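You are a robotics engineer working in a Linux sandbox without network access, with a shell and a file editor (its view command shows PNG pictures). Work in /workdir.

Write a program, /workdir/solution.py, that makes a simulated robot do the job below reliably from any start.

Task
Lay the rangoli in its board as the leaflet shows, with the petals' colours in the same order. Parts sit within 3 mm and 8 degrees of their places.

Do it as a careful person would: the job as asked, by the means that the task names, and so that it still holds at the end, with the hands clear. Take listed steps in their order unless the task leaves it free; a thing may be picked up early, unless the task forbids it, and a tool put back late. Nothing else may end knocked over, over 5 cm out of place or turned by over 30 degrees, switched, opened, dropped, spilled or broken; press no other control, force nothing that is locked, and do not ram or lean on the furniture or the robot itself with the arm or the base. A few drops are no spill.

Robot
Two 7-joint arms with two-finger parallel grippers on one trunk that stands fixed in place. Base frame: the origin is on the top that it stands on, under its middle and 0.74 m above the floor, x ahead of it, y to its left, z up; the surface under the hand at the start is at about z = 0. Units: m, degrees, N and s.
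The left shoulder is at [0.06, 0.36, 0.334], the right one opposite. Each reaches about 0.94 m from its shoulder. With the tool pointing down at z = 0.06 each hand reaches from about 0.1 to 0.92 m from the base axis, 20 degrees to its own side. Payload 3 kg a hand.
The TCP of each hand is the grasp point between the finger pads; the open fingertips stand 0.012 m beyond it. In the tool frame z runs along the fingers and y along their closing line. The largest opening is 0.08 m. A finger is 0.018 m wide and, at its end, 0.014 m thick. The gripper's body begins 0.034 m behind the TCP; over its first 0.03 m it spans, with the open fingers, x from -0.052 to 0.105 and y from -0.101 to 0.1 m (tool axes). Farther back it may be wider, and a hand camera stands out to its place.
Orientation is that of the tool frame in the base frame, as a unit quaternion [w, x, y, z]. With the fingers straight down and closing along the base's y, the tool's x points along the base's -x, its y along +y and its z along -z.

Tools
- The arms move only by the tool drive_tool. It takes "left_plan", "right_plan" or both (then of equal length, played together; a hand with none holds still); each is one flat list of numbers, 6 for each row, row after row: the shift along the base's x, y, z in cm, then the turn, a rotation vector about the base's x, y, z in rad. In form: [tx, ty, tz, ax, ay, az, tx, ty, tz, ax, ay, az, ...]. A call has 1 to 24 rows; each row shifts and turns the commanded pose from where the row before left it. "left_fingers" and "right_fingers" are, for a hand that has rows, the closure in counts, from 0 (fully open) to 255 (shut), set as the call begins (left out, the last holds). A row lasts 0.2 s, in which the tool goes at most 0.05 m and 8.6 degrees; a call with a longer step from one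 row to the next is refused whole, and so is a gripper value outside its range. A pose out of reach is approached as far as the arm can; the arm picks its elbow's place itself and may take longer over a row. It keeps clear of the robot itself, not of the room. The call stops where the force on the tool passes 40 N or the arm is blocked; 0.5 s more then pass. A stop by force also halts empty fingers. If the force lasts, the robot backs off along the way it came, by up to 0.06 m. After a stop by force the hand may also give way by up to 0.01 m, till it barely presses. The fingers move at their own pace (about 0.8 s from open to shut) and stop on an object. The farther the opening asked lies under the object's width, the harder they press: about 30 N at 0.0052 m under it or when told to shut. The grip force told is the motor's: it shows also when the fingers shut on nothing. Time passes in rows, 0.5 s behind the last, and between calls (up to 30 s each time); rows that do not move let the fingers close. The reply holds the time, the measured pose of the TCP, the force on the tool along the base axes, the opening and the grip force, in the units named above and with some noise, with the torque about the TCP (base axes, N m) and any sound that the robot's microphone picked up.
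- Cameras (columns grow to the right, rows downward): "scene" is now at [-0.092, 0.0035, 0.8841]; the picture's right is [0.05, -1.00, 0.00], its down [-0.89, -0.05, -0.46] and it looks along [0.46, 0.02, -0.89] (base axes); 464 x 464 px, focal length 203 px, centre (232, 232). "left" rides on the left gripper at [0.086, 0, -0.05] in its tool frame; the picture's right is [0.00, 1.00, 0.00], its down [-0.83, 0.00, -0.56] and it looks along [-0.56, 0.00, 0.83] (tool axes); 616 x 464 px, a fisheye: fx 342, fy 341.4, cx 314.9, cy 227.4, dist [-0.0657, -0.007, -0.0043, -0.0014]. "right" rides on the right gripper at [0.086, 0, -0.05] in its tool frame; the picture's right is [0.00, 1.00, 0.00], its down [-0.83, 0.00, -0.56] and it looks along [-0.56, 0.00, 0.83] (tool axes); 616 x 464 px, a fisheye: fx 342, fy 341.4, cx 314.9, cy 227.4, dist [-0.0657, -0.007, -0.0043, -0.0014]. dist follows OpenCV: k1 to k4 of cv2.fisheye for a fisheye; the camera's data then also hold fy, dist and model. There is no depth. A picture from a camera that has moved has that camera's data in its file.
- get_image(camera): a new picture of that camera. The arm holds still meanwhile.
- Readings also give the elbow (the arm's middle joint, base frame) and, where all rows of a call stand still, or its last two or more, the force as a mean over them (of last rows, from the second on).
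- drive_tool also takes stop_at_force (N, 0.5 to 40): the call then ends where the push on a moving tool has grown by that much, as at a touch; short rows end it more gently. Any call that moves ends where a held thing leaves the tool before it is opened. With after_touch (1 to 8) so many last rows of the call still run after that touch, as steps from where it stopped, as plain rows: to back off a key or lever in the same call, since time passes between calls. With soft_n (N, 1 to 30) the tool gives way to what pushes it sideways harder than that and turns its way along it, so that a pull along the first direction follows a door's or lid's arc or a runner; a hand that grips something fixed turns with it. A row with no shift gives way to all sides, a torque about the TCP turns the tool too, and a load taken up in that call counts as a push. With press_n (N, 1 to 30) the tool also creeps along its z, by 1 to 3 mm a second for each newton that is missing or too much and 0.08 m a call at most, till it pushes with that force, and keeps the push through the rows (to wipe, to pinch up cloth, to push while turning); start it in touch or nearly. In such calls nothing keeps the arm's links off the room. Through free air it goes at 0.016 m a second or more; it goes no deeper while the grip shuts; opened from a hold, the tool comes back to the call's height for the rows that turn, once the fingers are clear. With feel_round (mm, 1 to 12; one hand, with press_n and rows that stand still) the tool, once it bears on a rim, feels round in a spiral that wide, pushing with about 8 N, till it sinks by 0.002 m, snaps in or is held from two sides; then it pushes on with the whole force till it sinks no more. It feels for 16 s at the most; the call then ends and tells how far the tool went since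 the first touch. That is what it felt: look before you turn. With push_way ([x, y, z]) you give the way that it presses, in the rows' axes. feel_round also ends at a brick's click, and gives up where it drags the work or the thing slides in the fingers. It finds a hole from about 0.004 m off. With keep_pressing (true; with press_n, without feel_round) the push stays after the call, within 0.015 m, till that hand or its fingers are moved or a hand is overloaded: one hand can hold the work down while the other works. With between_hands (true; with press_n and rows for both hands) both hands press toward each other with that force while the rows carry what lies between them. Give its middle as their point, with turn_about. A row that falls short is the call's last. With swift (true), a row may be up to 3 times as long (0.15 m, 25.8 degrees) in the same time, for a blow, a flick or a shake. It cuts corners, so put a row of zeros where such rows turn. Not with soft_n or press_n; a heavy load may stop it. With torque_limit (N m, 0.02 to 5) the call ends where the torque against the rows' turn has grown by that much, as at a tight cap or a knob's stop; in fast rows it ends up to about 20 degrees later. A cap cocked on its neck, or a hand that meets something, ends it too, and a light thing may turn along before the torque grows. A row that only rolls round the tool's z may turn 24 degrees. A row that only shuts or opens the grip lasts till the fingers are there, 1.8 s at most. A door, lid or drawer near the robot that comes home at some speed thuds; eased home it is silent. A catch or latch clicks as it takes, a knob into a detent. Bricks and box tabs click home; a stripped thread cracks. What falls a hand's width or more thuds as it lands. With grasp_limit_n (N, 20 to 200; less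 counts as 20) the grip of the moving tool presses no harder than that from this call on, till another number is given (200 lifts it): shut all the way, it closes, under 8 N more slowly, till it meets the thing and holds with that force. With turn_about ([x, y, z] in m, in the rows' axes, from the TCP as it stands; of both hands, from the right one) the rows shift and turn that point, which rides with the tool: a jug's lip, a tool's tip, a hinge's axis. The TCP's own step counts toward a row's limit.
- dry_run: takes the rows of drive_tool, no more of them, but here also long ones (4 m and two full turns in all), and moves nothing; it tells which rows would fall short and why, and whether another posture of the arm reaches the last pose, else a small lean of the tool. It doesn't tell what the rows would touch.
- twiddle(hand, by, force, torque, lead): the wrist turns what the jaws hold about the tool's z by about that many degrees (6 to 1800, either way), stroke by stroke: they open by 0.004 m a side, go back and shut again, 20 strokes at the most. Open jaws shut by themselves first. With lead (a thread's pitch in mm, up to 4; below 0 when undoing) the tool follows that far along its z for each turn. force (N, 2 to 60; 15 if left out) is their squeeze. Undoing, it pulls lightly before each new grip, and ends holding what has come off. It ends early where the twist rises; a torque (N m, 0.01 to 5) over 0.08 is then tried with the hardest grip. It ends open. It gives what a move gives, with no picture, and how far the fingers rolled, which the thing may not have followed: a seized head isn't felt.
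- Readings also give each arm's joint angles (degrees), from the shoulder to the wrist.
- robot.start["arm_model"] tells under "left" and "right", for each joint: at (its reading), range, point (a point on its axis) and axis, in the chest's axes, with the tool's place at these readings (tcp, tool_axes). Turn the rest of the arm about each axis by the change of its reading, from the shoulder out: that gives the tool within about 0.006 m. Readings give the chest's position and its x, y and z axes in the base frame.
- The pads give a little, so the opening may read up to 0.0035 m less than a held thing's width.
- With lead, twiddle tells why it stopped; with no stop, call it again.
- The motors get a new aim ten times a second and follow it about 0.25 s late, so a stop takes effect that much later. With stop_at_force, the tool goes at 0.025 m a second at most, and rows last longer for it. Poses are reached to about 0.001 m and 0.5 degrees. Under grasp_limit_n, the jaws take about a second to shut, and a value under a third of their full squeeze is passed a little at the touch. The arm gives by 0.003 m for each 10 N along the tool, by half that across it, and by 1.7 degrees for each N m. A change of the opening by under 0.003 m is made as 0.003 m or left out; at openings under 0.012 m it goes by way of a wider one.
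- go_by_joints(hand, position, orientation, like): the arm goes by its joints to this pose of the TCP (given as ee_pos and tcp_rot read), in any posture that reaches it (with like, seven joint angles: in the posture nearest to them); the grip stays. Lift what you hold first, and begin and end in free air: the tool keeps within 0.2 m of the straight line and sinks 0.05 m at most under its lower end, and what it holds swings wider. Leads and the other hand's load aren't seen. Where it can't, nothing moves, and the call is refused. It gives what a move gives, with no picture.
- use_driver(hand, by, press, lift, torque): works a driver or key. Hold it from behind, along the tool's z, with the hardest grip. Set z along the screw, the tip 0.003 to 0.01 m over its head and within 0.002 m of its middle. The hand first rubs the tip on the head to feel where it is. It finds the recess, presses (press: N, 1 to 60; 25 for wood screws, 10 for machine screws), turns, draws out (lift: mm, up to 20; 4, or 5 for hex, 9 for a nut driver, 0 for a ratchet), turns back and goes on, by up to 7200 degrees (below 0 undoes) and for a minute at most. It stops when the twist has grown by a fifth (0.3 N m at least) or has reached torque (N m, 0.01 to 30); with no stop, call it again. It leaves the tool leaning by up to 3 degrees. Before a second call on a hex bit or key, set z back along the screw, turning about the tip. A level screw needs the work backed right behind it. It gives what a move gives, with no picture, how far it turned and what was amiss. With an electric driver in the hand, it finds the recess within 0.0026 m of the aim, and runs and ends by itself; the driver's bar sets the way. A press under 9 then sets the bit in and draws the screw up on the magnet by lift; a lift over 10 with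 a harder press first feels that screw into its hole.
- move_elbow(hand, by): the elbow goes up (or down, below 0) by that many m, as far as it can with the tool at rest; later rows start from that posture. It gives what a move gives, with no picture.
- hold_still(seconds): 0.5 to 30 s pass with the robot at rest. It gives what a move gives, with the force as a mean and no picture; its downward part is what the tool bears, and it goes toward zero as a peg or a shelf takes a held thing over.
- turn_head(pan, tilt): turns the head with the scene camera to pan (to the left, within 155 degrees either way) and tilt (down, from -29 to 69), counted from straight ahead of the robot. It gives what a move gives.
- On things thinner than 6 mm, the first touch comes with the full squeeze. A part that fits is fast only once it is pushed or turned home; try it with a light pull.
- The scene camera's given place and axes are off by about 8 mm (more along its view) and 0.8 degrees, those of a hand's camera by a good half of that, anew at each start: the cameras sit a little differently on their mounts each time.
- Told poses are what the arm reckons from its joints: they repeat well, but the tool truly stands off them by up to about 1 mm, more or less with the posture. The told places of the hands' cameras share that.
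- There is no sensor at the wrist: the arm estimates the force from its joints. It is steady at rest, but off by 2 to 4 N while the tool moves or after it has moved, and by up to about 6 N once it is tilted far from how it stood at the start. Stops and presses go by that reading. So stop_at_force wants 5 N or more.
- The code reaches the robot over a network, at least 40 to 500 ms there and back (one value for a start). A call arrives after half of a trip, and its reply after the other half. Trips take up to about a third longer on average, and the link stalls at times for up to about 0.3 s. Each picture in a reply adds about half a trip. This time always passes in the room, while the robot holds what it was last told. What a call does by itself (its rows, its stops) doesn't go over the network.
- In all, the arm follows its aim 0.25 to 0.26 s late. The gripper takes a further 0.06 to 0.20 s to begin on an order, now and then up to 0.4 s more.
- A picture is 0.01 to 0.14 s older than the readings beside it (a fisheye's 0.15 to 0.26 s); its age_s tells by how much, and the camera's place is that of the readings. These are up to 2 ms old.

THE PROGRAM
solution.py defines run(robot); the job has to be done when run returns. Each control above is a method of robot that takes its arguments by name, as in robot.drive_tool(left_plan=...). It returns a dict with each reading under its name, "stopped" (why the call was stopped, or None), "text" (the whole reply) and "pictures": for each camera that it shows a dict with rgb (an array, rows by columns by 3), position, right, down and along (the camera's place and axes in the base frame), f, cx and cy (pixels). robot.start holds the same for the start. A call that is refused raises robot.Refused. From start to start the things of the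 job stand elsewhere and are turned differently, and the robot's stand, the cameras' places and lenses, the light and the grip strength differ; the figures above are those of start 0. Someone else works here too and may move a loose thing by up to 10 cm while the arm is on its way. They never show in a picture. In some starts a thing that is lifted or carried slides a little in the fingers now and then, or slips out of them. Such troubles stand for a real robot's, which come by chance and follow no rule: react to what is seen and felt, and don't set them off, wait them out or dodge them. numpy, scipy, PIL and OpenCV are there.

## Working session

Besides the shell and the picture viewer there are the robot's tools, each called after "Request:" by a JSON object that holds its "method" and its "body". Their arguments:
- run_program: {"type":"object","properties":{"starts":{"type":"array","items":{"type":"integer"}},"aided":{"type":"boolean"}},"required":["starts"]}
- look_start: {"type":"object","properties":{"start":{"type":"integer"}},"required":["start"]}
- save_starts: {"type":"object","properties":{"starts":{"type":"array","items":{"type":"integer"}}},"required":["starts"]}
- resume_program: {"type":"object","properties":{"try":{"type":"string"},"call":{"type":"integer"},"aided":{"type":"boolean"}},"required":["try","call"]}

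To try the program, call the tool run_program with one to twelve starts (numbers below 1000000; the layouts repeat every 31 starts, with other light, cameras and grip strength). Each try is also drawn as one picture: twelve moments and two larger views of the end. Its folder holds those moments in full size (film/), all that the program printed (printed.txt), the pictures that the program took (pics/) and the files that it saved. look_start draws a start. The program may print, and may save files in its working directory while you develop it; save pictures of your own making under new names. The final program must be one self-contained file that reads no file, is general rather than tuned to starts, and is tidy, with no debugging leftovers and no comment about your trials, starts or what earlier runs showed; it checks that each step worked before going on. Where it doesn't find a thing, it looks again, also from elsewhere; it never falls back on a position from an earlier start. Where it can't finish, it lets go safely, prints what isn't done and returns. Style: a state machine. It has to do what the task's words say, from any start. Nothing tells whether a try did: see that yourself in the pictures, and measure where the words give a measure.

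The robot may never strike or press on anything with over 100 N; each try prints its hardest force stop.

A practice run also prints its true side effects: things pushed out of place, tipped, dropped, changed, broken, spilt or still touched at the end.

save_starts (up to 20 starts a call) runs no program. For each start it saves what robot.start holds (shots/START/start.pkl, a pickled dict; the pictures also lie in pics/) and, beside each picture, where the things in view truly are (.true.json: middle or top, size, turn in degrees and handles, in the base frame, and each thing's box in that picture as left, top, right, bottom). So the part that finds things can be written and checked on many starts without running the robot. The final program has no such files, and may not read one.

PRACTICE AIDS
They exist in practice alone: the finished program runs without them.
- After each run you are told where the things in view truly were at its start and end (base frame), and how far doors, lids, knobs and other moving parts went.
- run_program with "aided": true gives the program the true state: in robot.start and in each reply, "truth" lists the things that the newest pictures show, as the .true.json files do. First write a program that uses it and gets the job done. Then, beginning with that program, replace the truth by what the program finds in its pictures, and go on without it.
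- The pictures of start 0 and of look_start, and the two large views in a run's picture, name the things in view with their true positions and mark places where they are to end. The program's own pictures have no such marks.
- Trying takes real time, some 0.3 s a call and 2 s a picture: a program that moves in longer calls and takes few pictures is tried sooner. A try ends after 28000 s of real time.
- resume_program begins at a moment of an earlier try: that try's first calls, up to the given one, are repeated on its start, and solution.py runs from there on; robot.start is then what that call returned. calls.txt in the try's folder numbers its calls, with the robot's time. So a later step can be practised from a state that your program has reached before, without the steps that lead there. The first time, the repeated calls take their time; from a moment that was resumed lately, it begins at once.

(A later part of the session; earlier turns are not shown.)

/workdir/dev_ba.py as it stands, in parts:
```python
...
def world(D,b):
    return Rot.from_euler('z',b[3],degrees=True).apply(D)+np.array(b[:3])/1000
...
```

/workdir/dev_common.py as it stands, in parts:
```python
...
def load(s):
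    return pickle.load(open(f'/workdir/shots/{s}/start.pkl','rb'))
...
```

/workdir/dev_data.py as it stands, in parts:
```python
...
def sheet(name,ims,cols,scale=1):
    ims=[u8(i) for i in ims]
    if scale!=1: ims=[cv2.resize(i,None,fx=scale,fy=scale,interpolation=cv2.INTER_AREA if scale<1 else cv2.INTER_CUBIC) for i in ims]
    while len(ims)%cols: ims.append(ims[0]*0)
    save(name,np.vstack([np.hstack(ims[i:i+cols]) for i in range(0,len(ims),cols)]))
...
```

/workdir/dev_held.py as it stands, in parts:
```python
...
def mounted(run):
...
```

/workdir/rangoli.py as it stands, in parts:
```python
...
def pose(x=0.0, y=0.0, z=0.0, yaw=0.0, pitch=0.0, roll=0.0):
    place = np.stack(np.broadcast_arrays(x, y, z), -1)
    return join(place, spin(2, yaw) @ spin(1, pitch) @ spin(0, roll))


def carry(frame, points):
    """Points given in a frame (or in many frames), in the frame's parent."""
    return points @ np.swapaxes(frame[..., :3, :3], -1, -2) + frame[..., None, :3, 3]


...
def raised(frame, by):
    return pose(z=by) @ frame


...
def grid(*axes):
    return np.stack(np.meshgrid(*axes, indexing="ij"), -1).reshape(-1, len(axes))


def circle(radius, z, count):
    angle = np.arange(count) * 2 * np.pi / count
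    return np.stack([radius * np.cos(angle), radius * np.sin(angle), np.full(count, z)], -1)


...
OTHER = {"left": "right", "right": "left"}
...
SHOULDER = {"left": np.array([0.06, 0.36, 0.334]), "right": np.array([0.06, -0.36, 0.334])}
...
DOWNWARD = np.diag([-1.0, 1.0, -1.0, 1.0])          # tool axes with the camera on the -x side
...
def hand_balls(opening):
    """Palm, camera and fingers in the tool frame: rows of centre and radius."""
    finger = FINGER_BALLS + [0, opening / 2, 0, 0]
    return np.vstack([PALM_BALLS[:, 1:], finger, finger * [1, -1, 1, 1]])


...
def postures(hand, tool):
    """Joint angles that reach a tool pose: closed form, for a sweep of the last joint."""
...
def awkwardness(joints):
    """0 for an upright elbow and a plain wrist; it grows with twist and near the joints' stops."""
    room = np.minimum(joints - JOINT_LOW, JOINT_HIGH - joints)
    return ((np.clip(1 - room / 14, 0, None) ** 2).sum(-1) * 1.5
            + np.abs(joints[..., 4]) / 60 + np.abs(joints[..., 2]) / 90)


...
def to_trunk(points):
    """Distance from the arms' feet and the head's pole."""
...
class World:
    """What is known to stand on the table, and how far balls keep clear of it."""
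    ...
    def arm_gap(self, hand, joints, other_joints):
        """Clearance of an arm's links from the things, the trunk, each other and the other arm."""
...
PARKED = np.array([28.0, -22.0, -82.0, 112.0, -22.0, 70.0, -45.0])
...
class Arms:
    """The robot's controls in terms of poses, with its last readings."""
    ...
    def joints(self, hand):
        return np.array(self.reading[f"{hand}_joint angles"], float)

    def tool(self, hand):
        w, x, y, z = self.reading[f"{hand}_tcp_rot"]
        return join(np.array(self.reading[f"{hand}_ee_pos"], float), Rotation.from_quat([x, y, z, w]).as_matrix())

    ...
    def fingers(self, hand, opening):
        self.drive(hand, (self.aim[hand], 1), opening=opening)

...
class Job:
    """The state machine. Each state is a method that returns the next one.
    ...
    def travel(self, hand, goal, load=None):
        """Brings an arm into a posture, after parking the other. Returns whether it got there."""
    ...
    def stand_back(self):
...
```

```bash
cd /workdir && for s in 4 28 25 11; do echo == $s; grep -v -E 'Laid:|seen-true|leaflet|To be laid|Not laid|stand_back|find_board|mounts' runs/013_start$s/out.txt | tail -n 22 | cut -c1-210; done
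```

```text
== 4
[106] 216s survey
   posture off by 21 [-36.   2.  14. 134.  -1.  44.   0.] [-15.4, 2.1, -6.7, 134.1, 0.7, 44.1, -0.4]
     mug [0.626 0.434 0.081] bare 273 parts 14
[134] 281s survey
   posture off by 8 [ -8.  -4.  -4. 149.  16.  38.  65.] [-16.3, -3.7, 4.1, 148.9, 16.4, 38.1, 64.4]
   posture off by 9 [ 80.  -4.  -4. 149.  16.  38.  65.] [71.2, -3.8, 4.5, 149.1, 16.1, 38.0, 64.6]
   posture off by 12 [ 34.  -1.  -3. 135.  14.  49.  69.] [45.3, -0.9, -14.7, 135.2, 13.7, 48.4, 69.0]
     mug [0.626 0.434 0.081] bare 275 parts 14
[174] 362s survey
   posture off by 16 [ 21.   1. -33. 149.  19.  33.  62.] [5.2, 0.8, -17.2, 149.4, 18.8, 33.3, 62.1]
   posture off by 17 [-45.   1. -33. 149.  19.  33.  62.] [-28.7, 1.2, -48.8, 149.4, 19.3, 33.3, 61.9]
   posture off by 20 [ 18.   1. -41. 149.  19.  33.  62.] [-2.3, 0.9, -20.5, 149.4, 18.3, 33.2, 62.5]
   posture off by 41 [ 65.   1. -33. 149.  19.  33.  62.] [24.1, 0.6, 7.9, 149.6, 18.1, 33.0, 62.7]
   posture off by 12 [-23.   1. -33. 149.  19.  33.  62.] [-35.7, 0.7, -20.1, 149.6, 18.5, 33.3, 62.4]
   posture off by 33 [ 26.   1. -26. 149.  19.  33.  62.] [-7.4, 0.8, 6.6, 149.5, 18.1, 33.2, 62.8]
   posture off by 16 [ 87.   1. -33. 149.  19.  33.  62.] [71.2, 0.8, -17.0, 149.4, 18.6, 33.2, 62.3]
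     mug [0.626 0.434 0.081] bare 276 parts 14
[212] 435s survey
GIVING UP a part is missing or out of reach
     mug [0.626 0.434 0.081] bare 276 parts 14
[212] 435s finish
clock 440.5 calls 214 setbacks 2 440s
== 28
[6] 8s calibrate
   posture off by 9 [ 49.   4.   8. 139. -22.  57. -31.] [58.5, 3.6, -1.3, 139.3, -21.2, 56.6, -31.5]
   posture off by 9 [ 28.  -1.  -9. 151.   1.  10.  -2.] [37.1, -1.4, -17.8, 151.1, 2.0, 10.2, -3.3]
[25] 42s survey
     mug [0.675 0.488 0.081] bare 256 parts 14
[53] 101s red lamp dish [ 0.186 -0.469] right -> red lamp dish in the middle tilt 15 [ -30.   16.  -30.  160. -148.  -24.  -13.]
There is no way to bring the red lamp dish to its place
[62] 115s put_back
There is no way to bring the red lamp dish to its place
[62] 116s put_back
GIVING UP the red lamp dish cannot be put back
[62] 116s finish
   STOPPED drive_tool stopped in row 12 (right hand): the force on the tool changed by as much as
clock 138.7 calls 68 setbacks 2 125s
== 25
     SLID [ 0.1 -1.2  0.3] [-0.   0.1  0.3]
     down [ 0.6  0.1 -0.2] [0.1, -0.2, -0.3]
[245] 424s blue large petal [0.264 0.659] left -> blue large petal at -90 degrees tilt 0 [-54.   8.  -2. 161.   1.  12.  11.]
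   REFUSED go_by_joints left [0.38  0.209 0.095] [ -8.  20.  48. 145. 122. -25. -26.] it found no way there; nothing moved
     held-true [0.4 0.8 0.6] -0.5 lean 0.2 target-nominal [0.  0.  0.3]
     SLID [-0.   0.6  0.1] [0.1 0.2 0.2]
     down [0.2 0.8 0.1] [-0.6, -0.3, -1.0]
[264] 454s pink large petal [0.409 0.482] left -> pink large petal at 150 degrees tilt 15 [-65.  14.  37. 165. -13.  -8. -30.]
   posture off by 15 [-65.  14.  37. 165. -13.  -8. -30.] [-67.6, 14.3, 43.9, 165.7, 2.7, -8.0, -41.4]
   REFUSED go_by_joints left [0.284 0.335 0.1  ] [ -81.    5.   57.  166. -135.  -15.   48.] it found no way there; nothing moved
   REFUSED go_by_joints left [0.284 0.335 0.1  ] [ -81.    5.   57.  166. -135.  -15.   48.] it found no way there; nothing moved
   REFUSED go_by_joints left [0.359 0.327 0.11 ] [ -77.    7.   53.  166. -101.  -13.   26.] it found no way there; nothing moved
   STOPPED go_by_joints stopped (left hand): the arm was blocked (arm near the robot's body); the c
   posture off by 17 [-75.   8.  51. 166. -83. -13.  15.] [-73.6, 9.6, 49.3, 166.0, -66.7, -11.8, 3.9]
There is no way to bring the pink large petal to its place
[278] 474s put_back
There is no way to bring the pink large petal to its place
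[278] 474s put_back
GIVING UP the pink large petal cannot be put back
[278] 474s finish
   STOPPED drive_tool stopped in row 13 (left hand): the force on the tool changed by as much as 
clock 488.8 calls 284 setbacks 2 483s
== 11
The hand cannot get down to the yellow small petal
[186] 342s survey
     mug [0.676 0.485 0.081] bare 387 parts 14
[221] 411s survey
     mug [0.676 0.484 0.081] bare 394 parts 14
[267] 498s survey
   posture off by 10 [-52.  -4.  -4. 149.  16.  38.  65.] [-42.2, -3.9, -14.4, 149.1, 14.9, 37.6, 65.4]
     mug [0.675 0.483 0.081] bare 395 parts 14
[302] 565s survey
   posture off by 28 [-40.   1.   8. 149. -18.  33. -63.] [-12.3, 0.9, -19.6, 149.4, -17.6, 33.0, -63.2]
   posture off by 17 [ 48.   1.   8. 149. -18.  33. -63.] [30.8, 0.8, 24.9, 149.4, -18.3, 33.6, -62.6]
   posture off by 15 [ 23.   1. -11. 149.   0.  33.  -0.] [7.9, 0.7, 3.0, 149.5, 0.0, 33.3, 0.0]
   posture off by 29 [ 70.   1.   8. 149. -18.  33. -63.] [40.7, 0.8, 37.2, 149.5, -19.1, 33.4, -61.8]
   posture off by 16 [   0.   13.   -0.  151.   -1.   -9. -180.] [2.0, 12.8, -5.4, 150.5, -16.7, -8.5, -166.1]
   posture off by 14 [ -1.   1. -33. 149.  19.  33.  62.] [12.5, 1.3, -46.0, 149.2, 19.3, 33.5, 62.0]
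   posture off by 8 [   0.   13.   -0.  151.   -1.   -9. -180.] [-0.4, 12.7, -1.6, 150.9, -8.9, -8.6, -172.8]
     mug [0.673 0.485 0.081] bare 398 parts 14
[341] 640s survey
GIVING UP a part is missing or out of reach
     mug [0.673 0.485 0.081] bare 398 parts 14
[341] 640s finish
clock 707.5 calls 344 setbacks 4 644s
```

```bash
cd /workdir && for s in 18 1; do echo == $s; grep -v -E 'Laid:|seen-true|leaflet|To be laid|Not laid|stand_back|find_board|mounts' runs/013_start$s/out.txt | cut -c1-190; done
```

```text
== 18
[6] 8s calibrate
   posture off by 21 [  8.   2.  22. 147.  -5.  56.  -4.] [29.6, 1.8, 0.7, 146.8, -3.9, 56.2, -4.5]
   posture off by 12 [  2.  -2.  -1. 152.  -9.  10.  14.] [14.0, -1.9, -12.9, 151.5, -11.0, 10.5, 15.1]
[25] 41s survey
     mug [0.673 0.285 0.081] bare 238 parts 14
[53] 104s red lamp dish [ 0.566 -0.571] right -> red lamp dish in the middle tilt 15 [-22.  31.  -0. 115.  -0.  49.  -1.]
There is no way to bring the red lamp dish to its place
[63] 119s put_back
     held-true [ 0.4 -0.3  0.3]  lean 0.2 target-nominal [0. 0. 0.]
     down [ 0.2  0.2 -0.1] [-0.4, 0.4, 2.8]
The red lamp dish has been set aside for a better grip
[71] 133s red lamp dish [ 0.567 -0.572] right -> red lamp dish in the middle tilt 15 [-23.  31.  -0. 115.   1.  50.   2.]
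     held-true [-0.6 -0.1  0.4]  lean 0.1 target-nominal [-0.  -0.3 -0. ]
     down [0.3 0.2 0.2] [-0.2, 0.5, 1.7]
[87] 164s white tea light [ 0.528 -0.649] right -> [ 0.385 -0.01 ] tilt 0 [-32.  27.  -0. 127.   0.  27.   0.]
     held-true [-0.3  0.7  0. ]  lean 0.0 target-nominal [0. 0. 0.]
     down [ 0.  -0.2  0. ] [0.7, -0.3, 2.2]
The white tea light has been set aside for a better grip
[103] 192s white tea light [ 0.382 -0.009] left -> white tea light in the middle tilt 0 [ 50.  19.  -1. 139.   1.  22. -44.]
     held-true [-0.5  0.1 -0.2]  lean 0.2 target-nominal [0.1 0.1 0. ]
     down [-0.1 -0.  -0.2] [-1.3, 0.3, 3.3]
[121] 224s yellow small petal [ 0.435 -0.534] right -> yellow small petal at 60 degrees tilt 0 [ -23.   12.   -1.  154.    1.   15. -118.]
   posture off by 9 [  28.   -1.   -0.  164.   -0.   16. -181.] [20.0, -0.8, 8.4, 164.3, 1.5, 16.3, -182.1]
     held-true [-0.1 -0.2  1.1] 0.9 lean 1.5 target-nominal [ 0.1 -0.3  0.1]
     SLID [ 0.5  0.2 -0.7] [-0.6 -0.1  1.2]
     down [ 0.1 -0.5  0.8] [0.9, 0.0, 3.7]
[138] 253s green small petal [ 0.403 -0.416] right -> green small petal at 0 degrees tilt 15 [  -5.    7.   -5.  157.   13.   31. -168.]
     held-true [-0.8 -0.3 -0.1] -1.2 lean 0.1 target-nominal [ 0.3 -0.5 -0.1]
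   STOPPED drive_tool stopped in row 11 (right hand): the force on the tool changed by as much as
The green small petal has caught on something
     down [-0.1  0.  63.2] [0.5, 0.1, 0.1]
     held-true [-0.2 -0.5  1.5] -0.8 lean 3.3 target-nominal [ 0.4 -0.4 -0.1]
     SLID [ 0.2 -0.6 -0.5] [-3.8  3.1 -1.4]
     down [0.3 0.2 2.5] [-2.2, -0.5, 7.6]
[159] 288s green small petal [ 0.335 -0.524] right -> green small petal at 120 degrees tilt 15 [-11.   3. -16. 164.  58.  19.  42.]
There is no way to bring the green small petal to its place
[166] 301s put_back
     held-true [-0.6  0.4  0.5] -1.3 lean 0.0 target-nominal [0. 0. 0.]
     down [-0.1 -0.5  0.5] [-0.8, 0.8, 1.8]
The green small petal has been set aside for a better grip
[174] 313s green small petal [ 0.335 -0.524] right -> green small petal at 120 degrees tilt 15 [-31.   3.   5. 165.  57.  17.  44.]
   posture off by 18 [ 24.  -2.  15. 162. -22.  32. -31.] [6.2, -2.0, 32.7, 161.7, -20.4, 31.5, -31.7]
     held-true [-0.4 -0.6 -0.3] -0.2 lean 0.6 target-nominal [-0.2 -0.3 -0. ]
     SLID [0.1 0.7 1. ] [-0.4  0.3 -0.3]
     down [ 0.1 -0.2  0.5] [-0.3, 0.8, 1.9]
[189] 335s yellow small petal [ 0.282 -0.516] right -> yellow small petal at 180 degrees tilt 0 [-66.  18.  39. 149. 145. -20. -88.]
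     held-true [ 0.5 -0.3 -0.5] -0.4 lean 0.3 target-nominal [ 0.2 -0.4 -0.1]
     down [ 0.5 -0.2  0.6] [0.5, 0.2, 3.2]
[205] 361s green small petal [ 0.227 -0.566] right -> green small petal at -120 degrees tilt 15 [ -65.   19.   -5.  148. -145.  -25.   24.]
   REFUSED go_by_joints right [ 0.469 -0.355  0.09 ] [ 16.  16.   0. 162.  41. -25. -61.] it found no way there; nothing moved
   REFUSED go_by_joints right [ 0.336 -0.225  0.1  ] [ 30.   1.  14. 164. 109.  -4. -96.] it found no way there; nothing moved
     held-true [-0.1 -0.8  0.3] -2.3 lean 1.6 target-nominal [-0.2 -0.4  0.1]
     SLID [ 0.3 -0.7 -0.5] [-3.6 -1.2  0.3]
     down [0.  0.1 0.9] [0.1, 3.9, 4.5]
[228] 401s yellow small petal [ 0.104 -0.569] right -> [ 0.325 -0.59 ] tilt 30 [-58.   1. -19. 167.  -1.  42.  -1.]
   posture off by 29 [-58.   1. -19. 167.  -1.  42.  -1.] [-29.1, 0.6, -48.1, 167.2, -1.1, 42.1, -1.4]
     held-true [-0.7 -0.6  0.1] -0.5 lean 0.8 target-nominal [ 0.  0. -0.]
     SLID [ 1.3 -0.1  0.1] [-0.9  0.8  0.3]
     down [-0.1 -0.4  0.5] [0.3, -1.1, 3.1]
The yellow small petal has been set aside for a better grip
[244] 427s yellow small petal [ 0.326 -0.591] right -> yellow small petal at -60 degrees tilt 0 [ -43.    6.    2.  163.   -1.   11. -190.]
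   REFUSED go_by_joints right [ 0.325 -0.274  0.1  ] [-29.  17.  56. 149. 146. -26. -32.] it found no way there; nothing moved
   REFUSED go_by_joints right [ 0.325 -0.274  0.1  ] [-29.  17.  56. 149. 146. -26. -32.] it found no way there; nothing moved
   REFUSED go_by_joints right [ 0.408 -0.402  0.09 ] [-34.  14.  44. 153. 108. -17. -71.] it found no way there; nothing moved
     held-true [ 0.6  6.5 15.9] 4.3 lean 0.9 target-nominal [ 0.3 -0.4  0. ]
     SLID [ 7.1  0.8 -2.5] [-4.8  0.8  0.3]
   STOPPED drive_tool stopped in row 5 (right hand): the force on the tool changed by as much as 
The yellow small petal has caught on something
     down [ 0.3  6.7 66.2] [-0.8, 0.0, -0.1]
     held-true [-1.1  0.4  4.7] 1.0 lean 6.5 target-nominal [ 0.2 -0.1  0. ]
     SLID [-7.7 -1.5  5.6] [ 4.1 -7.1  0.5]
   STOPPED drive_tool stopped in row 10 (right hand): the force on the tool changed by as much as
     down [ 0.1 -0.2  4.4] [0.1, 3.4, 3.7]
   posture off by 10 [ 51.  -1. -38. 155.  23.  46.  24.] [40.8, -0.8, -27.6, 155.3, 22.9, 46.5, 24.6]
The yellow small petal at -60 degrees is not seen to lie right
[279] 479s yellow small petal [ 0.325 -0.281] left -> yellow small petal at -60 degrees tilt 4 [ 66.  41.   1.  97.   2.  39. -26.]
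There is no way to bring the yellow small petal to its place
[289] 493s put_back
There is no way to bring the yellow small petal to its place
[289] 493s put_back
GIVING UP the yellow small petal cannot be put back
[289] 493s finish
   STOPPED drive_tool stopped in row 13 (left hand): the force on the tool changed by as much as 
clock 477.6 calls 295 setbacks 11 502s
== 1
[6] 8s calibrate
[25] 40s survey
     mug [0.676 0.783 0.081] bare 299 parts 14
[51] 95s red lamp dish [ 0.387 -0.058] right -> red lamp dish in the middle tilt 0 [ 43.  15.   0. 147.  -0.  18. -38.]
     held-true [-0.4  1.6  0.4]  lean 0.2 target-nominal [ 0.4 -0.2  0.1]
     down [ 0.2 -0.2 -0. ] [-0.1, -0.5, 1.9]
[69] 127s white tea light [0.094 0.038] right -> [0.188 0.072] tilt 15 [  57.   16.   24.  145.   -6.   36. -164.]
The white tea light has to be taken in another way
[71] 139s white tea light [0.093 0.037] right -> [0.188 0.072] tilt 28 [  75.   20.    9.  134.    2.   54. -172.]
     held-true [-0.3 -0.  -0.1]  lean 0.1 target-nominal [0. 0. 0.]
     down [-0.2 -0.5  0.2] [-1.2, -0.9, 0.5]
The white tea light has been set aside for a better grip
[87] 165s white tea light [0.188 0.072] right -> white tea light in the middle tilt 0 [  73.   15.    0.  146.   -0.   18. -176.]
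     held-true [-0.7  0.2  0. ]  lean 0.5 target-nominal [-0.4 -1.7  0. ]
     SLID [0.4 0.1 0.6] [-0.  -0.7  0.2]
     down [0.1 0.1 0.4] [-0.9, -2.1, 1.9]
[102] 189s green small petal [0.286 0.08 ] right -> green small petal at -120 degrees tilt 0 [  63.   20.   -1.  137.    1.   22. -124.]
     held-true [-0.5  0.5  0.4] -1.1 lean 0.4 target-nominal [-0.  -1.1  0.1]
     down [ 0.2 -0.3  0.2] [-0.5, -0.3, 0.6]
[117] 216s yellow small petal [ 0.315 -0.01 ] right -> yellow small petal at -60 degrees tilt 0 [ 54.  14.  -0. 150.   0.  17. -76.]
There is no way to bring the yellow small petal to its place
[124] 226s put_back
     held-true [ 1.   0.5 -0.3] -0.4 lean 0.7 target-nominal [0. 0. 0.]
     SLID [ 0.5 -0.7  0.3] [0.2 0.1 0.6]
     down [-0.1 -0.2 -0.3] [-0.2, -0.6, 0.8]
The yellow small petal has been set aside for a better grip
[132] 238s yellow small petal [ 0.316 -0.009] right -> yellow small petal at -60 degrees tilt 0 [ 53.  14.   1. 149.  -0.  17. -76.]
There is no way to bring the yellow small petal to its place
[139] 247s put_back
     held-true [ 0.9  0.9 -0.8] -1.2 lean 0.2 target-nominal [0. 0. 0.]
     down [-0.1  0.1  0.1] [-0.8, -0.5, 0.6]
The yellow small petal has been set aside for a better grip
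[147] 258s yellow small petal [ 0.316 -0.009] right -> yellow small petal at -60 degrees tilt 0 [ 52.  14.   1. 149.  -1.  17. -76.]
     held-true [0.3 1.6 1.3] -0.9 lean 0.3 target-nominal [ 0.5 -0.9  0. ]
     SLID [ 0.7  1.6 -0.5] [-7.   0.3  0.1]
     down [0.2 0.4 0.8] [-2.0, 0.3, 3.0]
[162] 284s green small petal [0.085 0.177] right -> green small petal at 0 degrees tilt 15 [ 62.  27.  19. 135. -33.   6.  12.]
There is no way to bring the green small petal to its place
[169] 296s put_back
     held-true [0.7 0.6 1. ] -2.7 lean 1.6 target-nominal [ 0.  0. -0.]
     SLID [-0.2 -0.7 -0.5] [ 0.4 -1.5  0.5]
     down [0.2 0.  0.9] [1.0, -0.7, 3.0]
The green small petal has been set aside for a better grip
[177] 307s green small petal [0.085 0.177] right -> green small petal at 0 degrees tilt 15 [ 62.  27.  20. 135. -32.   6.  10.]
There is no way to bring the green small petal to its place
[184] 316s put_back
     held-true [-0.1  0.9  0.2] -1.5 lean 0.1 target-nominal [ 0.  0. -0.]
     down [ 0.2 -0.2  0.2] [-0.8, -1.3, 1.2]
The green small petal has been set aside for a better grip
[192] 328s green small petal [0.085 0.176] right -> green small petal at 0 degrees tilt 15 [ 61.  27.  20. 136. -32.   6.   8.]
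     held-true [0.3 1.4 0.2] -2.2 lean 0.2 target-nominal [ 0.6 -0.2  0.2]
     down [0.2 0.4 0.5] [-2.3, 2.9, 2.7]
[207] 352s green small petal [ 0.248 -0.185] right -> green small petal at 120 degrees tilt 0 [  70.   15.  -36.  153. -150.  -17.  -19.]
There is no way to bring the green small petal to its place
[215] 364s put_back
There is no way to bring the green small petal to its place
[215] 364s put_back
GIVING UP the green small petal cannot be put back
[215] 364s finish
   STOPPED drive_tool stopped in row 11 (right hand): the force on the tool changed by as much as
clock 347.4 calls 222 setbacks 12 374s
```

```bash
cd /workdir && sed -n '8,24p' runs/013_start4/out.txt | cut -c1-330; echo; grep -n -B14 -A2 'cannot get down' runs/013_start11/out.txt | cut -c1-420 | tail -n 40; cat > dev_t.py <<'E'
from dev_held import *
w2,V2=mounted('013_start18'); B=[v for v in V2 if 244<v.i<275]
print([(v.i,v.tag) for v in B])
for v in B[:4]:
    print([ (t['centre'],t['size'],t['yaw'],t['foot_top_z']) for t in v.truth if 'yellow' in t['name'] and np.linalg.norm(np.array(t['centre'])-v.tool[:3,3])<.07],v.tool[:3,3])
sheet('a.png',[v.rgb for v in B[:4]],2)
E
python dev_t.py
```

```text
To be laid: pink large petal, green small petal, green small petal, yellow small petal, yellow small petal, white tea light, yellow small petal, red lamp dish, green small petal, blue large petal, blue large petal, pink large petal, orange large petal, orange large petal
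     mug [0.625 0.436 0.081] bare 208 parts 14
[53] 102s red lamp dish [ 0.461 -0.333] left -> red lamp dish in the middle tilt 15 [  58.   59.    2.   70.    0.   36. -188.]
     seen-true [ 0.6  1.2 -0. ] 
     held-true [-0.1  0.6 -0. ]  lean 0.3 target-nominal [ 0.6  0.2 -0.2]
     down [-0.   0.3  0.5] [-0.2, 1.5, -0.3]
Laid: the red lamp dish in the middle
[70] 133s white tea light [ 0.122 -0.251] left -> [0.212 0.067] tilt 28 [ 63.  34.  18. 130.   0.  -9. -22.]
     seen-true [0.3 0.7 0. ] 
   DRY left hand would fall short: row 2 (row 2: the arm would meet the robot's body; short by 0.003 m and 0.0 degrees; no clear posture reaches the last pose from here; it does with the tool turned by [3.0, 13.0, -7.0] degrees about the base axes)
The hand cannot get down to the white tea light
[73] 144s white tea light [ 0.123 -0.249] left -> [0.212 0.067] tilt 28 [ 75.  33.  -1. 127. -49. -11.  34.]
   posture off by 21 [ 67.  34.  12. 131. -12. -11.  -7.] [65.4, 33.6, 18.0, 130.8, 8.8, -10.8, -26.4]
   posture off by 40 [ 72.  33.   5. 130. -30. -12.  12.] [66.9, 33.6, 17.0, 131.4, 10.1, -12.2, -25.1]
   posture off by 88 [ 75.  33.  -1. 127. -49. -11.  34.] [68.0, 33.8, 21.2, 128.8, 38.5, -11.9, -48.3]
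     seen-true [0.2 0.5 0. ] 
   DRY left hand would fall short: row 2 (row 2: the arm would meet the robot's body; short by 0.009 m and 0.0 degrees; no clear posture reaches the last pose from here; it does with the tool turned by [0.0, 13.0, -7.0] degrees about the base axes)

43-     seen-true [-0.2  0.9  0. ] -0.1
44-     held-true [-1.   0.3 -0.2] -1.1 lean 0.9 target-nominal [ 0.   0.8 -0. ]
45-     SLID [ 0.3  1.2 -0. ] [ 0.5  0.1 -0.8]
46-     down [ 0.2 -0.1  0.2] [0.0, 0.2, 0.1]
47-Laid: the yellow small petal at 60 degrees
48-[158] 296s green small petal [ 0.265 -0.371] left -> green small petal at 120 degrees tilt 0 [ 55.  63.  31.  67. -33.  59. -70.]
49-     seen-true [0.4 0.6 0. ] -0.3
50-     held-true [-0.3  0.5  0.9] 0.8 lean 0.8 target-nominal [0.4 1.4 0.1]
51-     SLID [0.4 1.3 0.1] [ 5.8 -0.6  0.6]
52-     down [ 0.2 -0.6  0.3] [-0.7, -0.8, 0.9]
53-Laid: the green small petal at 120 degrees
54-[175] 326s yellow small petal [ 0.098 -0.244] left -> [ 0.17  -0.122] tilt 28 [ 38.  41.  42. 127.  -0.  10. -68.]
55-     seen-true [0.8 1.  0. ] 0.9
56-   DRY left hand would fall short: row 2 (row 2: the arm would meet the robot's body; short by 0.01 m and 0.0 degrees; no clear posture reaches the last pose from here; it does with the tool turned by [-10.0, -9.0, 7.0] degrees about the base axes)
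57:The hand cannot get down to the yellow small petal
58-[180] 333s yellow small petal [ 0.099 -0.242] left -> [ 0.17  -0.122] tilt 28 [  63.   32.   20.  122.   42.   24. -109.]
59-The yellow small petal has to be taken in another way
60-[183] 338s yellow small petal [ 0.098 -0.242] left -> [ 0.17  -0.122] tilt 28 [  62.   32.   22.  122.   46.   18. -103.]
61-     seen-true [0.2 1.  0. ] 0.2
62-   DRY left hand would fall short: row 2 (row 2: the arm would meet the robot's body; short by 0.012 m and 0.0 degrees; no clear posture reaches the last pose from here; it does with the tool turned by [-10.0, -9.0, 7.0] degrees about the base axes)
63:The hand cannot get down to the yellow small petal
64-[186] 342s survey
65-To be laid: yellow small petal, blue large petal, orange large petal, orange large petal, blue large petal, pink large petal, pink large petal
[(246, 'approach'), (250, 'grasp'), (259, 'align'), (265, 'align'), (272, 'check')]
[([0.326, -0.59, 0.01], [0.042, 0.024, 0.02], 150.0, [0.0, 0.02])] [ 0.33  -0.593  0.07 ]
[([0.326, -0.59, 0.01], [0.042, 0.024, 0.02], 150.0, [0.0, 0.02])] [ 0.33  -0.593  0.02 ]
[([0.325, -0.279, 0.082], [0.042, 0.024, 0.02], -90.0, [0.067, 0.097])] [ 0.325 -0.275  0.101]
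[([0.325, -0.281, 0.086], [0.042, 0.024, 0.02], -91.0, [0.073, 0.099])] [ 0.325 -0.275  0.101]
```

View /workdir/pics/a.png

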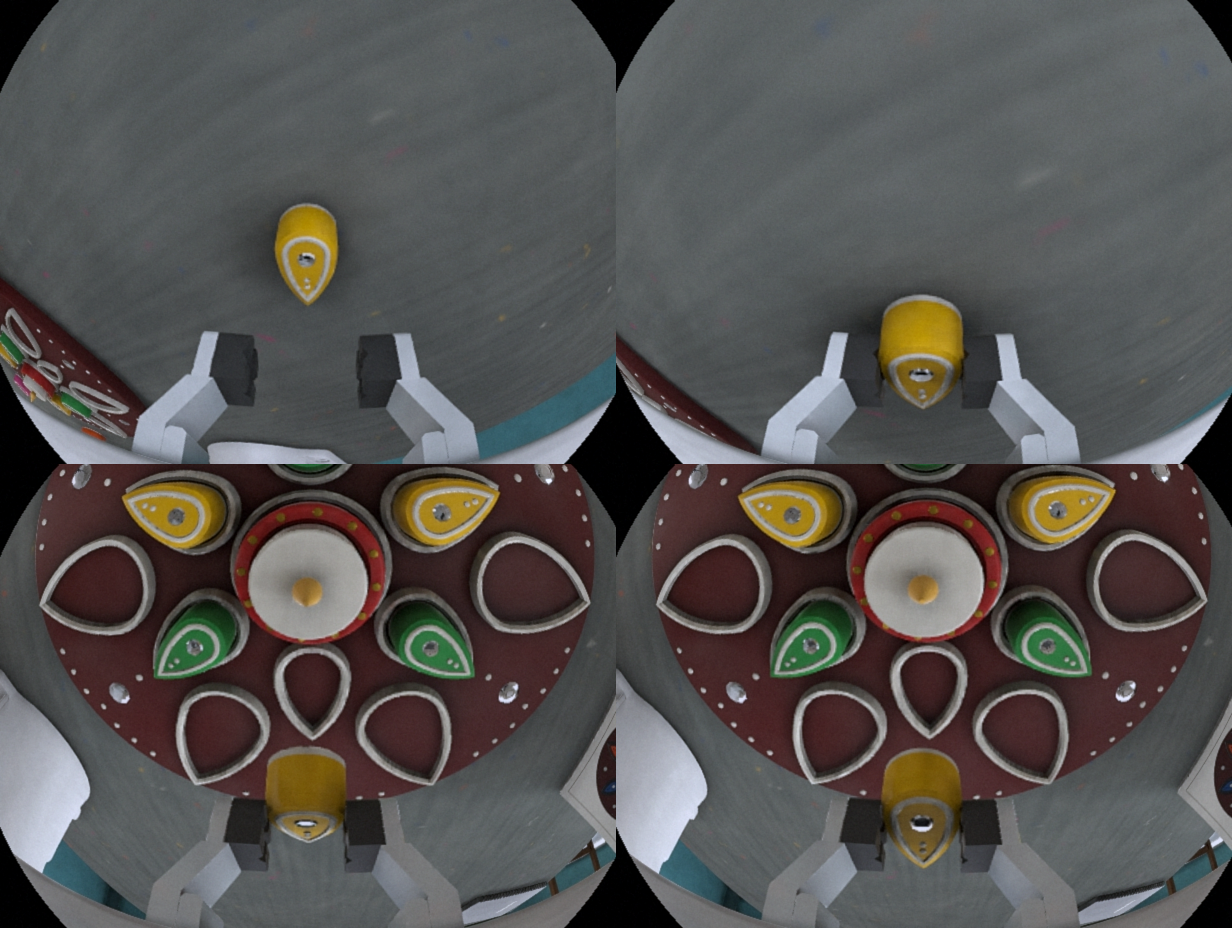

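```bash
cd /workdir && cat > dev_probe.py <<'E'
import sys,pickle,time
sys.path.insert(0,'/workdir')
import rangoli
from rangoli import *
def run(robot):
    A=Arms(robot); job=Job(robot); A=job.arms; job.stand_back(); rng=np.random.default_rng(int(abs(robot.start['left_ee_pos'][0])*1e4)); w=World(); w.unknown_below=0
    out=[]; t0=time.time()
    for hand,op in (('left',.04),('right',.04),('left',.07)):
        job.world.unknown_below=.1
        q=postures(hand,pose(.3,0,.16)@DOWNWARD); job.travel(hand,q[awkwardness(q).argmin()]); A.fingers(hand,op); n=0
        while n<260:
            kind=rng.choice(3,p=[.55,.3,.15]); c=[SHOULDER[OTHER[hand]][:2],SHOULDER[hand][:2],np.zeros(2)][kind]
            r=rng.uniform(*[(.1,.19),(.1,.21),(.07,.16)][kind]); a=np.radians(rng.uniform(-85,85)); p=c+r*np.array([np.cos(a),np.sin(a)])
            T=pose(*p,.018,yaw=rng.uniform(0,360),pitch=rng.choice([0,0,15,-15,-28,30,45]))@DOWNWARD
            b=hand_balls(op); C=carry(T,b[:,:3]); g=(to_trunk(C)-b[:,3]).min()
            col=(np.hypot(C[:,0]-.06,abs(C[:,1])-.36)-b[:,3]).min()
            if g<0 or col<.065 or (g>.055 and col>.125): continue
            q=postures(hand,T)
            if len(q)<3 or (w.arm_gap(hand,q,PARKED)>-.015).sum()<2: continue
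            last=A.aim[hand]; up=raised(T,.06)
            rows=np.r_[(up-last)[:3,3]*100,Rotation.from_matrix(T[:3,:3]@last[:3,:3].T).as_rotvec(),0,0,-6,0,0,0]
            t=robot.dry_run(**{hand+'_plan':rows.tolist()})['text']; out.append((hand,op,kind,T,t,A.joints(OTHER[hand]))); n+=1
        pickle.dump(out,open('probe.pkl','wb'))
    print(time.time()-t0)
E
cat > solution.py <<'E'
import sys; sys.path.insert(0,'/workdir')
from dev_probe import run
E
```

```text
(no output)
```

Request:
{"method": "run_program", "body": {"starts": [0,2,6], "aided": true}}

```text
start 0: the program ran to its end; ended at 321 s after 799 calls; force stops 0; side effects: none; picture: runs/014_start0/film.png
truly, at the start (base frame, m): rangoli board middle [0.365, -0.065, 0.012], turned -95.0 degrees; small yellow petal middle [0.438, -0.357, 0.01], turned -117.0 degrees; small green petal middle [0.156, -0.155, 0.01], turned -101.0 degrees; small yellow petal middle [0.432, -0.264, 0.01], turned 160.0 degrees; small green petal middle [0.337, -0.263, 0.01], turned 175.0 degrees; small yellow petal middle [0.617, -0.347, 0.01], turned -23.0 degrees; small green petal middle [0.36, -0.323, 0.01], turned 167.0 degrees; large pink petal middle [0.198, 0.229, 0.01], turned -11.0 degrees; large orange petal middle [0.602, 0.323, 0.01], turned -125.0 degrees; large blue petal middle [0.337, 0.205, 0.01], turned -101.0 degrees; large pink petal middle [0.29, 0.356, 0.01], turned 23.0 degrees; large orange petal middle [0.487, 0.345, 0.01], turned -119.0 degrees; large blue petal middle [0.465, 0.236, 0.01], turned -86.0 degrees; lamp dish middle [0.344, -0.405, 0.01], turned -164.0 degrees; tea light middle [0.511, -0.306, 0.017], turned -152.0 degrees; leaflet middle [0.659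, 0.032, 0.133], turned -89.0 degrees
truly, at the end (base frame, m): rangoli board middle [0.365, -0.065, 0.012], turned -95.0 degrees; small yellow petal middle [0.438, -0.357, 0.01], turned -117.0 degrees; small green petal middle [0.156, -0.155, 0.01], turned -101.0 degrees; small yellow petal middle [0.432, -0.264, 0.01], turned 160.0 degrees; small green petal middle [0.337, -0.263, 0.01], turned 175.0 degrees; small yellow petal middle [0.617, -0.347, 0.01], turned -23.0 degrees; small green petal middle [0.36, -0.323, 0.01], turned 167.0 degrees; large pink petal middle [0.198, 0.229, 0.01], turned -11.0 degrees; large orange petal middle [0.602, 0.323, 0.01], turned -125.0 degrees; large blue petal middle [0.337, 0.205, 0.01], turned -101.0 degrees; large pink petal middle [0.29, 0.356, 0.01], turned 23.0 degrees; large orange petal middle [0.487, 0.345, 0.01], turned -119.0 degrees; large blue petal middle [0.465, 0.236, 0.01], turned -86.0 degrees; lamp dish middle [0.344, -0.405, 0.01], turned -164.0 degrees; tea light middle [0.511, -0.306, 0.017], turned -152.0 degrees; leaflet middle [0.659, 0.032, 0.133], turned -89.0 degrees
332.7354109287262

start 2: the program ran to its end; ended at 109 s after 799 calls; force stops 0; side effects: none; picture: runs/014_start2/film.png
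truly, at the start (base frame, m): rangoli board middle [0.364, -0.071, 0.012], turned -85.0 degrees; small yellow petal middle [0.589, -0.382, 0.01], turned -85.0 degrees; small green petal middle [0.337, -0.342, 0.01], turned 163.0 degrees; small yellow petal middle [0.42, -0.282, 0.01], turned 7.0 degrees; small green petal middle [0.335, -0.402, 0.01], turned 163.0 degrees; small yellow petal middle [0.245, -0.422, 0.01], turned 100.0 degrees; small green petal middle [0.5, -0.341, 0.01], turned 3.0 degrees; large pink petal middle [0.368, 0.259, 0.01], turned -156.0 degrees; large orange petal middle [0.143, 0.193, 0.01], turned -40.0 degrees; large blue petal middle [0.468, 0.182, 0.01], turned -167.0 degrees; large pink petal middle [0.446, 0.42, 0.01], turned 120.0 degrees; large orange petal middle [0.476, 0.285, 0.01], turned 59.0 degrees; large blue petal middle [0.256, 0.321, 0.01], turned 161.0 degrees; lamp dish middle [0.327, -0.481, 0.01], turned -155.0 degrees; tea light middle [0.501, -0.441, 0.017], turned 18.0 degrees; leaflet middle [0.676, -0.107, 0.133], turned -90.0 degrees
truly, at the end (base frame, m): rangoli board middle [0.364, -0.071, 0.012], turned -85.0 degrees; small yellow petal middle [0.589, -0.382, 0.01], turned -85.0 degrees; small green petal middle [0.337, -0.342, 0.01], turned 163.0 degrees; small yellow petal middle [0.42, -0.282, 0.01], turned 7.0 degrees; small green petal middle [0.335, -0.402, 0.01], turned 163.0 degrees; small yellow petal middle [0.245, -0.422, 0.01], turned 100.0 degrees; small green petal middle [0.5, -0.341, 0.01], turned 3.0 degrees; large pink petal middle [0.368, 0.259, 0.01], turned -156.0 degrees; large orange petal middle [0.143, 0.193, 0.01], turned -40.0 degrees; large blue petal middle [0.468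, 0.182, 0.01], turned -167.0 degrees; large pink petal middle [0.446, 0.42, 0.01], turned 120.0 degrees; large orange petal middle [0.476, 0.285, 0.01], turned 59.0 degrees; large blue petal middle [0.256, 0.321, 0.01], turned 161.0 degrees; lamp dish middle [0.327, -0.481, 0.01], turned -155.0 degrees; tea light middle [0.501, -0.441, 0.017], turned 18.0 degrees; leaflet middle [0.676, -0.107, 0.133], turned -90.0 degrees
225.4669783115387

start 6: the program ran to its end; ended at 188 s after 799 calls; force stops 0; side effects: none; picture: runs/014_start6/film.png
truly, at the start (base frame, m): rangoli board middle [0.355, -0.022, 0.012], turned 90.0 degrees; small green petal middle [0.457, -0.236, 0.01], turned 12.0 degrees; small yellow petal middle [0.363, -0.447, 0.01], turned 37.0 degrees; small green petal middle [0.457, -0.462, 0.01], turned 147.0 degrees; small yellow petal middle [0.305, -0.337, 0.01], turned 117.0 degrees; small green petal middle [0.519, -0.259, 0.01], turned 21.0 degrees; large pink petal middle [0.388, 0.391, 0.01], turned 128.0 degrees; large orange petal middle [0.409, 0.259, 0.01], turned -108.0 degrees; large blue petal middle [0.295, 0.38, 0.01], turned -115.0 degrees; large pink petal middle [0.545, 0.269, 0.01], turned 2.0 degrees; large orange petal middle [0.188, 0.243, 0.01], turned -164.0 degrees; large blue petal middle [0.331, 0.219, 0.01], turned 101.0 degrees; lamp dish middle [0.436, -0.333, 0.01], turned -57.0 degrees; tea light middle [0.149, -0.207, 0.017], turned -96.0 degrees; leaflet middle [0.669, -0.152, 0.133], turned -92.0 degrees; enamel mug middle [0.68, 0.47, 0.04], turned -78.0 degrees
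truly, at the end (base frame, m): rangoli board middle [0.355, -0.022, 0.012], turned 90.0 degrees; small yellow petal middle [0.198, -0.411, 0.01], turned 168.0 degrees; small green petal middle [0.457, -0.236, 0.01], turned 12.0 degrees; small yellow petal middle [0.363, -0.447, 0.01], turned 37.0 degrees; small green petal middle [0.457, -0.462, 0.01], turned 147.0 degrees; small yellow petal middle [0.305, -0.337, 0.01], turned 117.0 degrees; small green petal middle [0.519, -0.259, 0.01], turned 21.0 degrees; large pink petal middle [0.388, 0.391, 0.01], turned 128.0 degrees; large orange petal middle [0.409, 0.259, 0.01], turned -108.0 degrees; large blue petal middle [0.295, 0.38, 0.01], turned -115.0 degrees; large pink petal middle [0.545, 0.269, 0.01], turned 2.0 degrees; large orange petal middle [0.188, 0.243, 0.01], turned -164.0 degrees; large blue petal middle [0.331, 0.219, 0.01], turned 101.0 degrees; lamp dish middle [0.436, -0.333, 0.01], turned -57.0 degrees; tea light middle [0.149, -0.207, 0.017], turned -96.0 degrees; leaflet middle [0.669, -0.152, 0.133], turned -92.0 degrees
262.8234419822693
```

```bash
cd /workdir && cat > dev_t.py <<'E'
import pickle,re,collections
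from dev_plan import *
D=sum((pickle.load(open(f'runs/014_start{s}/probe.pkl','rb')) for s in (0,2,6)),[])
c=collections.Counter(re.sub(r'-?[\d.]+','#',d[4])[:260].replace('left','H').replace('right','H') for d in D)
for k,n in c.most_common(22): print(n,k)
E
python dev_t.py
```

```text
542 H hand would fall short: row #, # (row #: the arm would meet the robot's body; short by # m and # degrees; no clear posture reaches the last pose from here; it does with the tool turned by [#, #, #] degrees about the base axes)
480 every row is in reach
434 H hand would fall short: row #, # (row #: joint # at its end (# is at the shoulder); short by # m and # degrees; no clear posture reaches the last pose from here; it does with the tool turned by [#, #, #] degrees about the base axes)
327 H hand would fall short: row #, # (row #: joint # at its end (# is at the shoulder); short by # m and # degrees; another posture of the arm reaches the last pose)
194 H hand would fall short: row #, # (row #: the arm would meet the robot's body; short by # m and # degrees; another posture of the arm reaches the last pose)
79 H hand would fall short: row #, # (row #: the arm would meet the robot's body; short by # m and # degrees; no clear posture reaches the last pose from here)
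70 H hand would fall short: row #, # (row #: joint #, # at its end (# is at the shoulder); short by # m and # degrees; no clear posture reaches the last pose from here; it does with the tool turned by [#, #, #] degrees about the base axes)
68 H hand would fall short: row # (row #: the arm would meet the robot's body; short by # m and # degrees; no clear posture reaches the last pose from here; it does with the tool turned by [#, #, #] degrees about the base axes)
32 H hand would fall short: row # (row #: joint # at its end (# is at the shoulder); short by # m and # degrees; another posture of the arm reaches the last pose)
30 H hand would fall short: row #, # (row #: the arm would meet the other arm; short by # m and # degrees; no clear posture reaches the last pose from here; it does with the tool turned by [#, #, #] degrees about the base axes)
29 H hand would fall short: row #, # (row #: joint #, # at its end (# is at the shoulder); short by # m and # degrees; another posture of the arm reaches the last pose)
21 H hand would fall short: row # (row #: the arm would meet the robot's body; short by # m and # degrees; another posture of the arm reaches the last pose)
13 H hand would fall short: row #, # (row #: joint # at its end (# is at the shoulder); short by # m and # degrees; no clear posture reaches the last pose from here)
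5 H hand would fall short: row #, # (row #: the arm would meet the other arm; short by # m and # degrees; another posture of the arm reaches the last pose)
4 H hand would fall short: row #, # (row #: joint #, # at its end (# is at the shoulder); short by # m and # degrees; no clear posture reaches the last pose from here)
4 H hand would fall short: row #, # (row #: the arm would meet the other arm; short by # m and # degrees; no clear posture reaches the last pose from here)
2 H hand would fall short: row # (row #: the arm would meet the robot's body; short by # m and # degrees; no clear posture reaches the last pose from here)
2 H hand would fall short: row # (row #: the arm would meet the other arm; short by # m and # degrees; another posture of the arm reaches the last pose)
2 H hand would fall short: row #, # (row #: joint #, #, # at its end (# is at the shoulder); short by # m and # degrees; no clear posture reaches the last pose from here)
1 H hand would fall short: row # (row #: joint #, # at its end (# is at the shoulder); short by # m and # degrees; no clear posture reaches the last pose from here; it does with the tool turned by [#, #, #] degrees about the base axes)
1 H hand would fall short: row # (row #: joint #, # at its end (# is at the shoulder); short by # m and # degrees; another posture of the arm reaches the last pose)
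```

```bash
cd /workdir && cat > dev_t.py <<'E'
import pickle,re,collections
from dev_plan import *
import matplotlib; matplotlib.use('Agg'); import matplotlib.pyplot as plt
D=sum((pickle.load(open(f'runs/014_start{s}/probe.pkl','rb')) for s in (0,2,6)),[])
fig,ax=plt.subplots(2,3,figsize=(15,9))
for hand,op,kind,T,t,oj in D:
    ok='no clear' not in t; b=hand_balls(op); C=carry(T,b[:,:3]); fin=b[:,3]<.013; fin[1]=False
    col=np.hypot(C[:,0]-.06,abs(C[:,1])-.36)-b[:,3] if kind<2 else np.hypot(C[:,0],C[:,1])-b[:,3]; g=to_trunk(C)-b[:,3]
    c='g' if ok else 'r' if 'body' in t else 'orange'
    ax[0,kind].plot(col.min(),g.min(),'.',c=c,ms=4); ax[1,kind].plot(col[~fin].min(),col[fin].min(),'.',c=c,ms=4)
for a in ax.ravel(): a.grid()
plt.tight_layout(); plt.savefig('pics/a.png',dpi=80)
E
python dev_t.py 2>&1 | tail -3
```

```text
    import matplotlib; matplotlib.use('Agg'); import matplotlib.pyplot as plt
    ^^^^^^^^^^^^^^^^^
ModuleNotFoundError: No module named 'matplotlib'
```

```bash
cd /workdir && cat > dev_t.py <<'E'
import pickle,re,collections
from dev_data import *
D=sum((pickle.load(open(f'runs/014_start{s}/probe.pkl','rb')) for s in (0,2,6)),[])
ims=[np.full((400,400,3),255,np.uint8) for _ in range(6)]
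def dot(im,x,y,x0,y0,c): cv2.circle(im,(int((x-x0)*4000),int(399-(y-y0)*4000)),2,c,-1)
for im in ims:
    for k in range(0,400,40): im[k]=210; im[:,k]=210
for hand,op,kind,T,t,oj in D:
    ok='no clear' not in t; b=hand_balls(op); C=carry(T,b[:,:3]); fin=b[:,3]<.013; fin[1]=False
    col=np.hypot(C[:,0]-.06,abs(C[:,1])-.36)-b[:,3] if kind<2 else np.hypot(C[:,0],C[:,1])-b[:,3]; g=to_trunk(C)-b[:,3]
    c=(0,170,0) if ok else (255,0,0) if 'body' in t else (255,170,0)
    dot(ims[kind],col.min(),g.min(),.05 if kind<2 else .01,0,c); dot(ims[3+kind],col[~fin].min(),col[fin].min(),.05 if kind<2 else .01,.06 if kind<2 else .04,c)
sheet('a.png',ims,3)
E
python dev_t.py 2>&1 | tail -3
```

```text
(no output)
```

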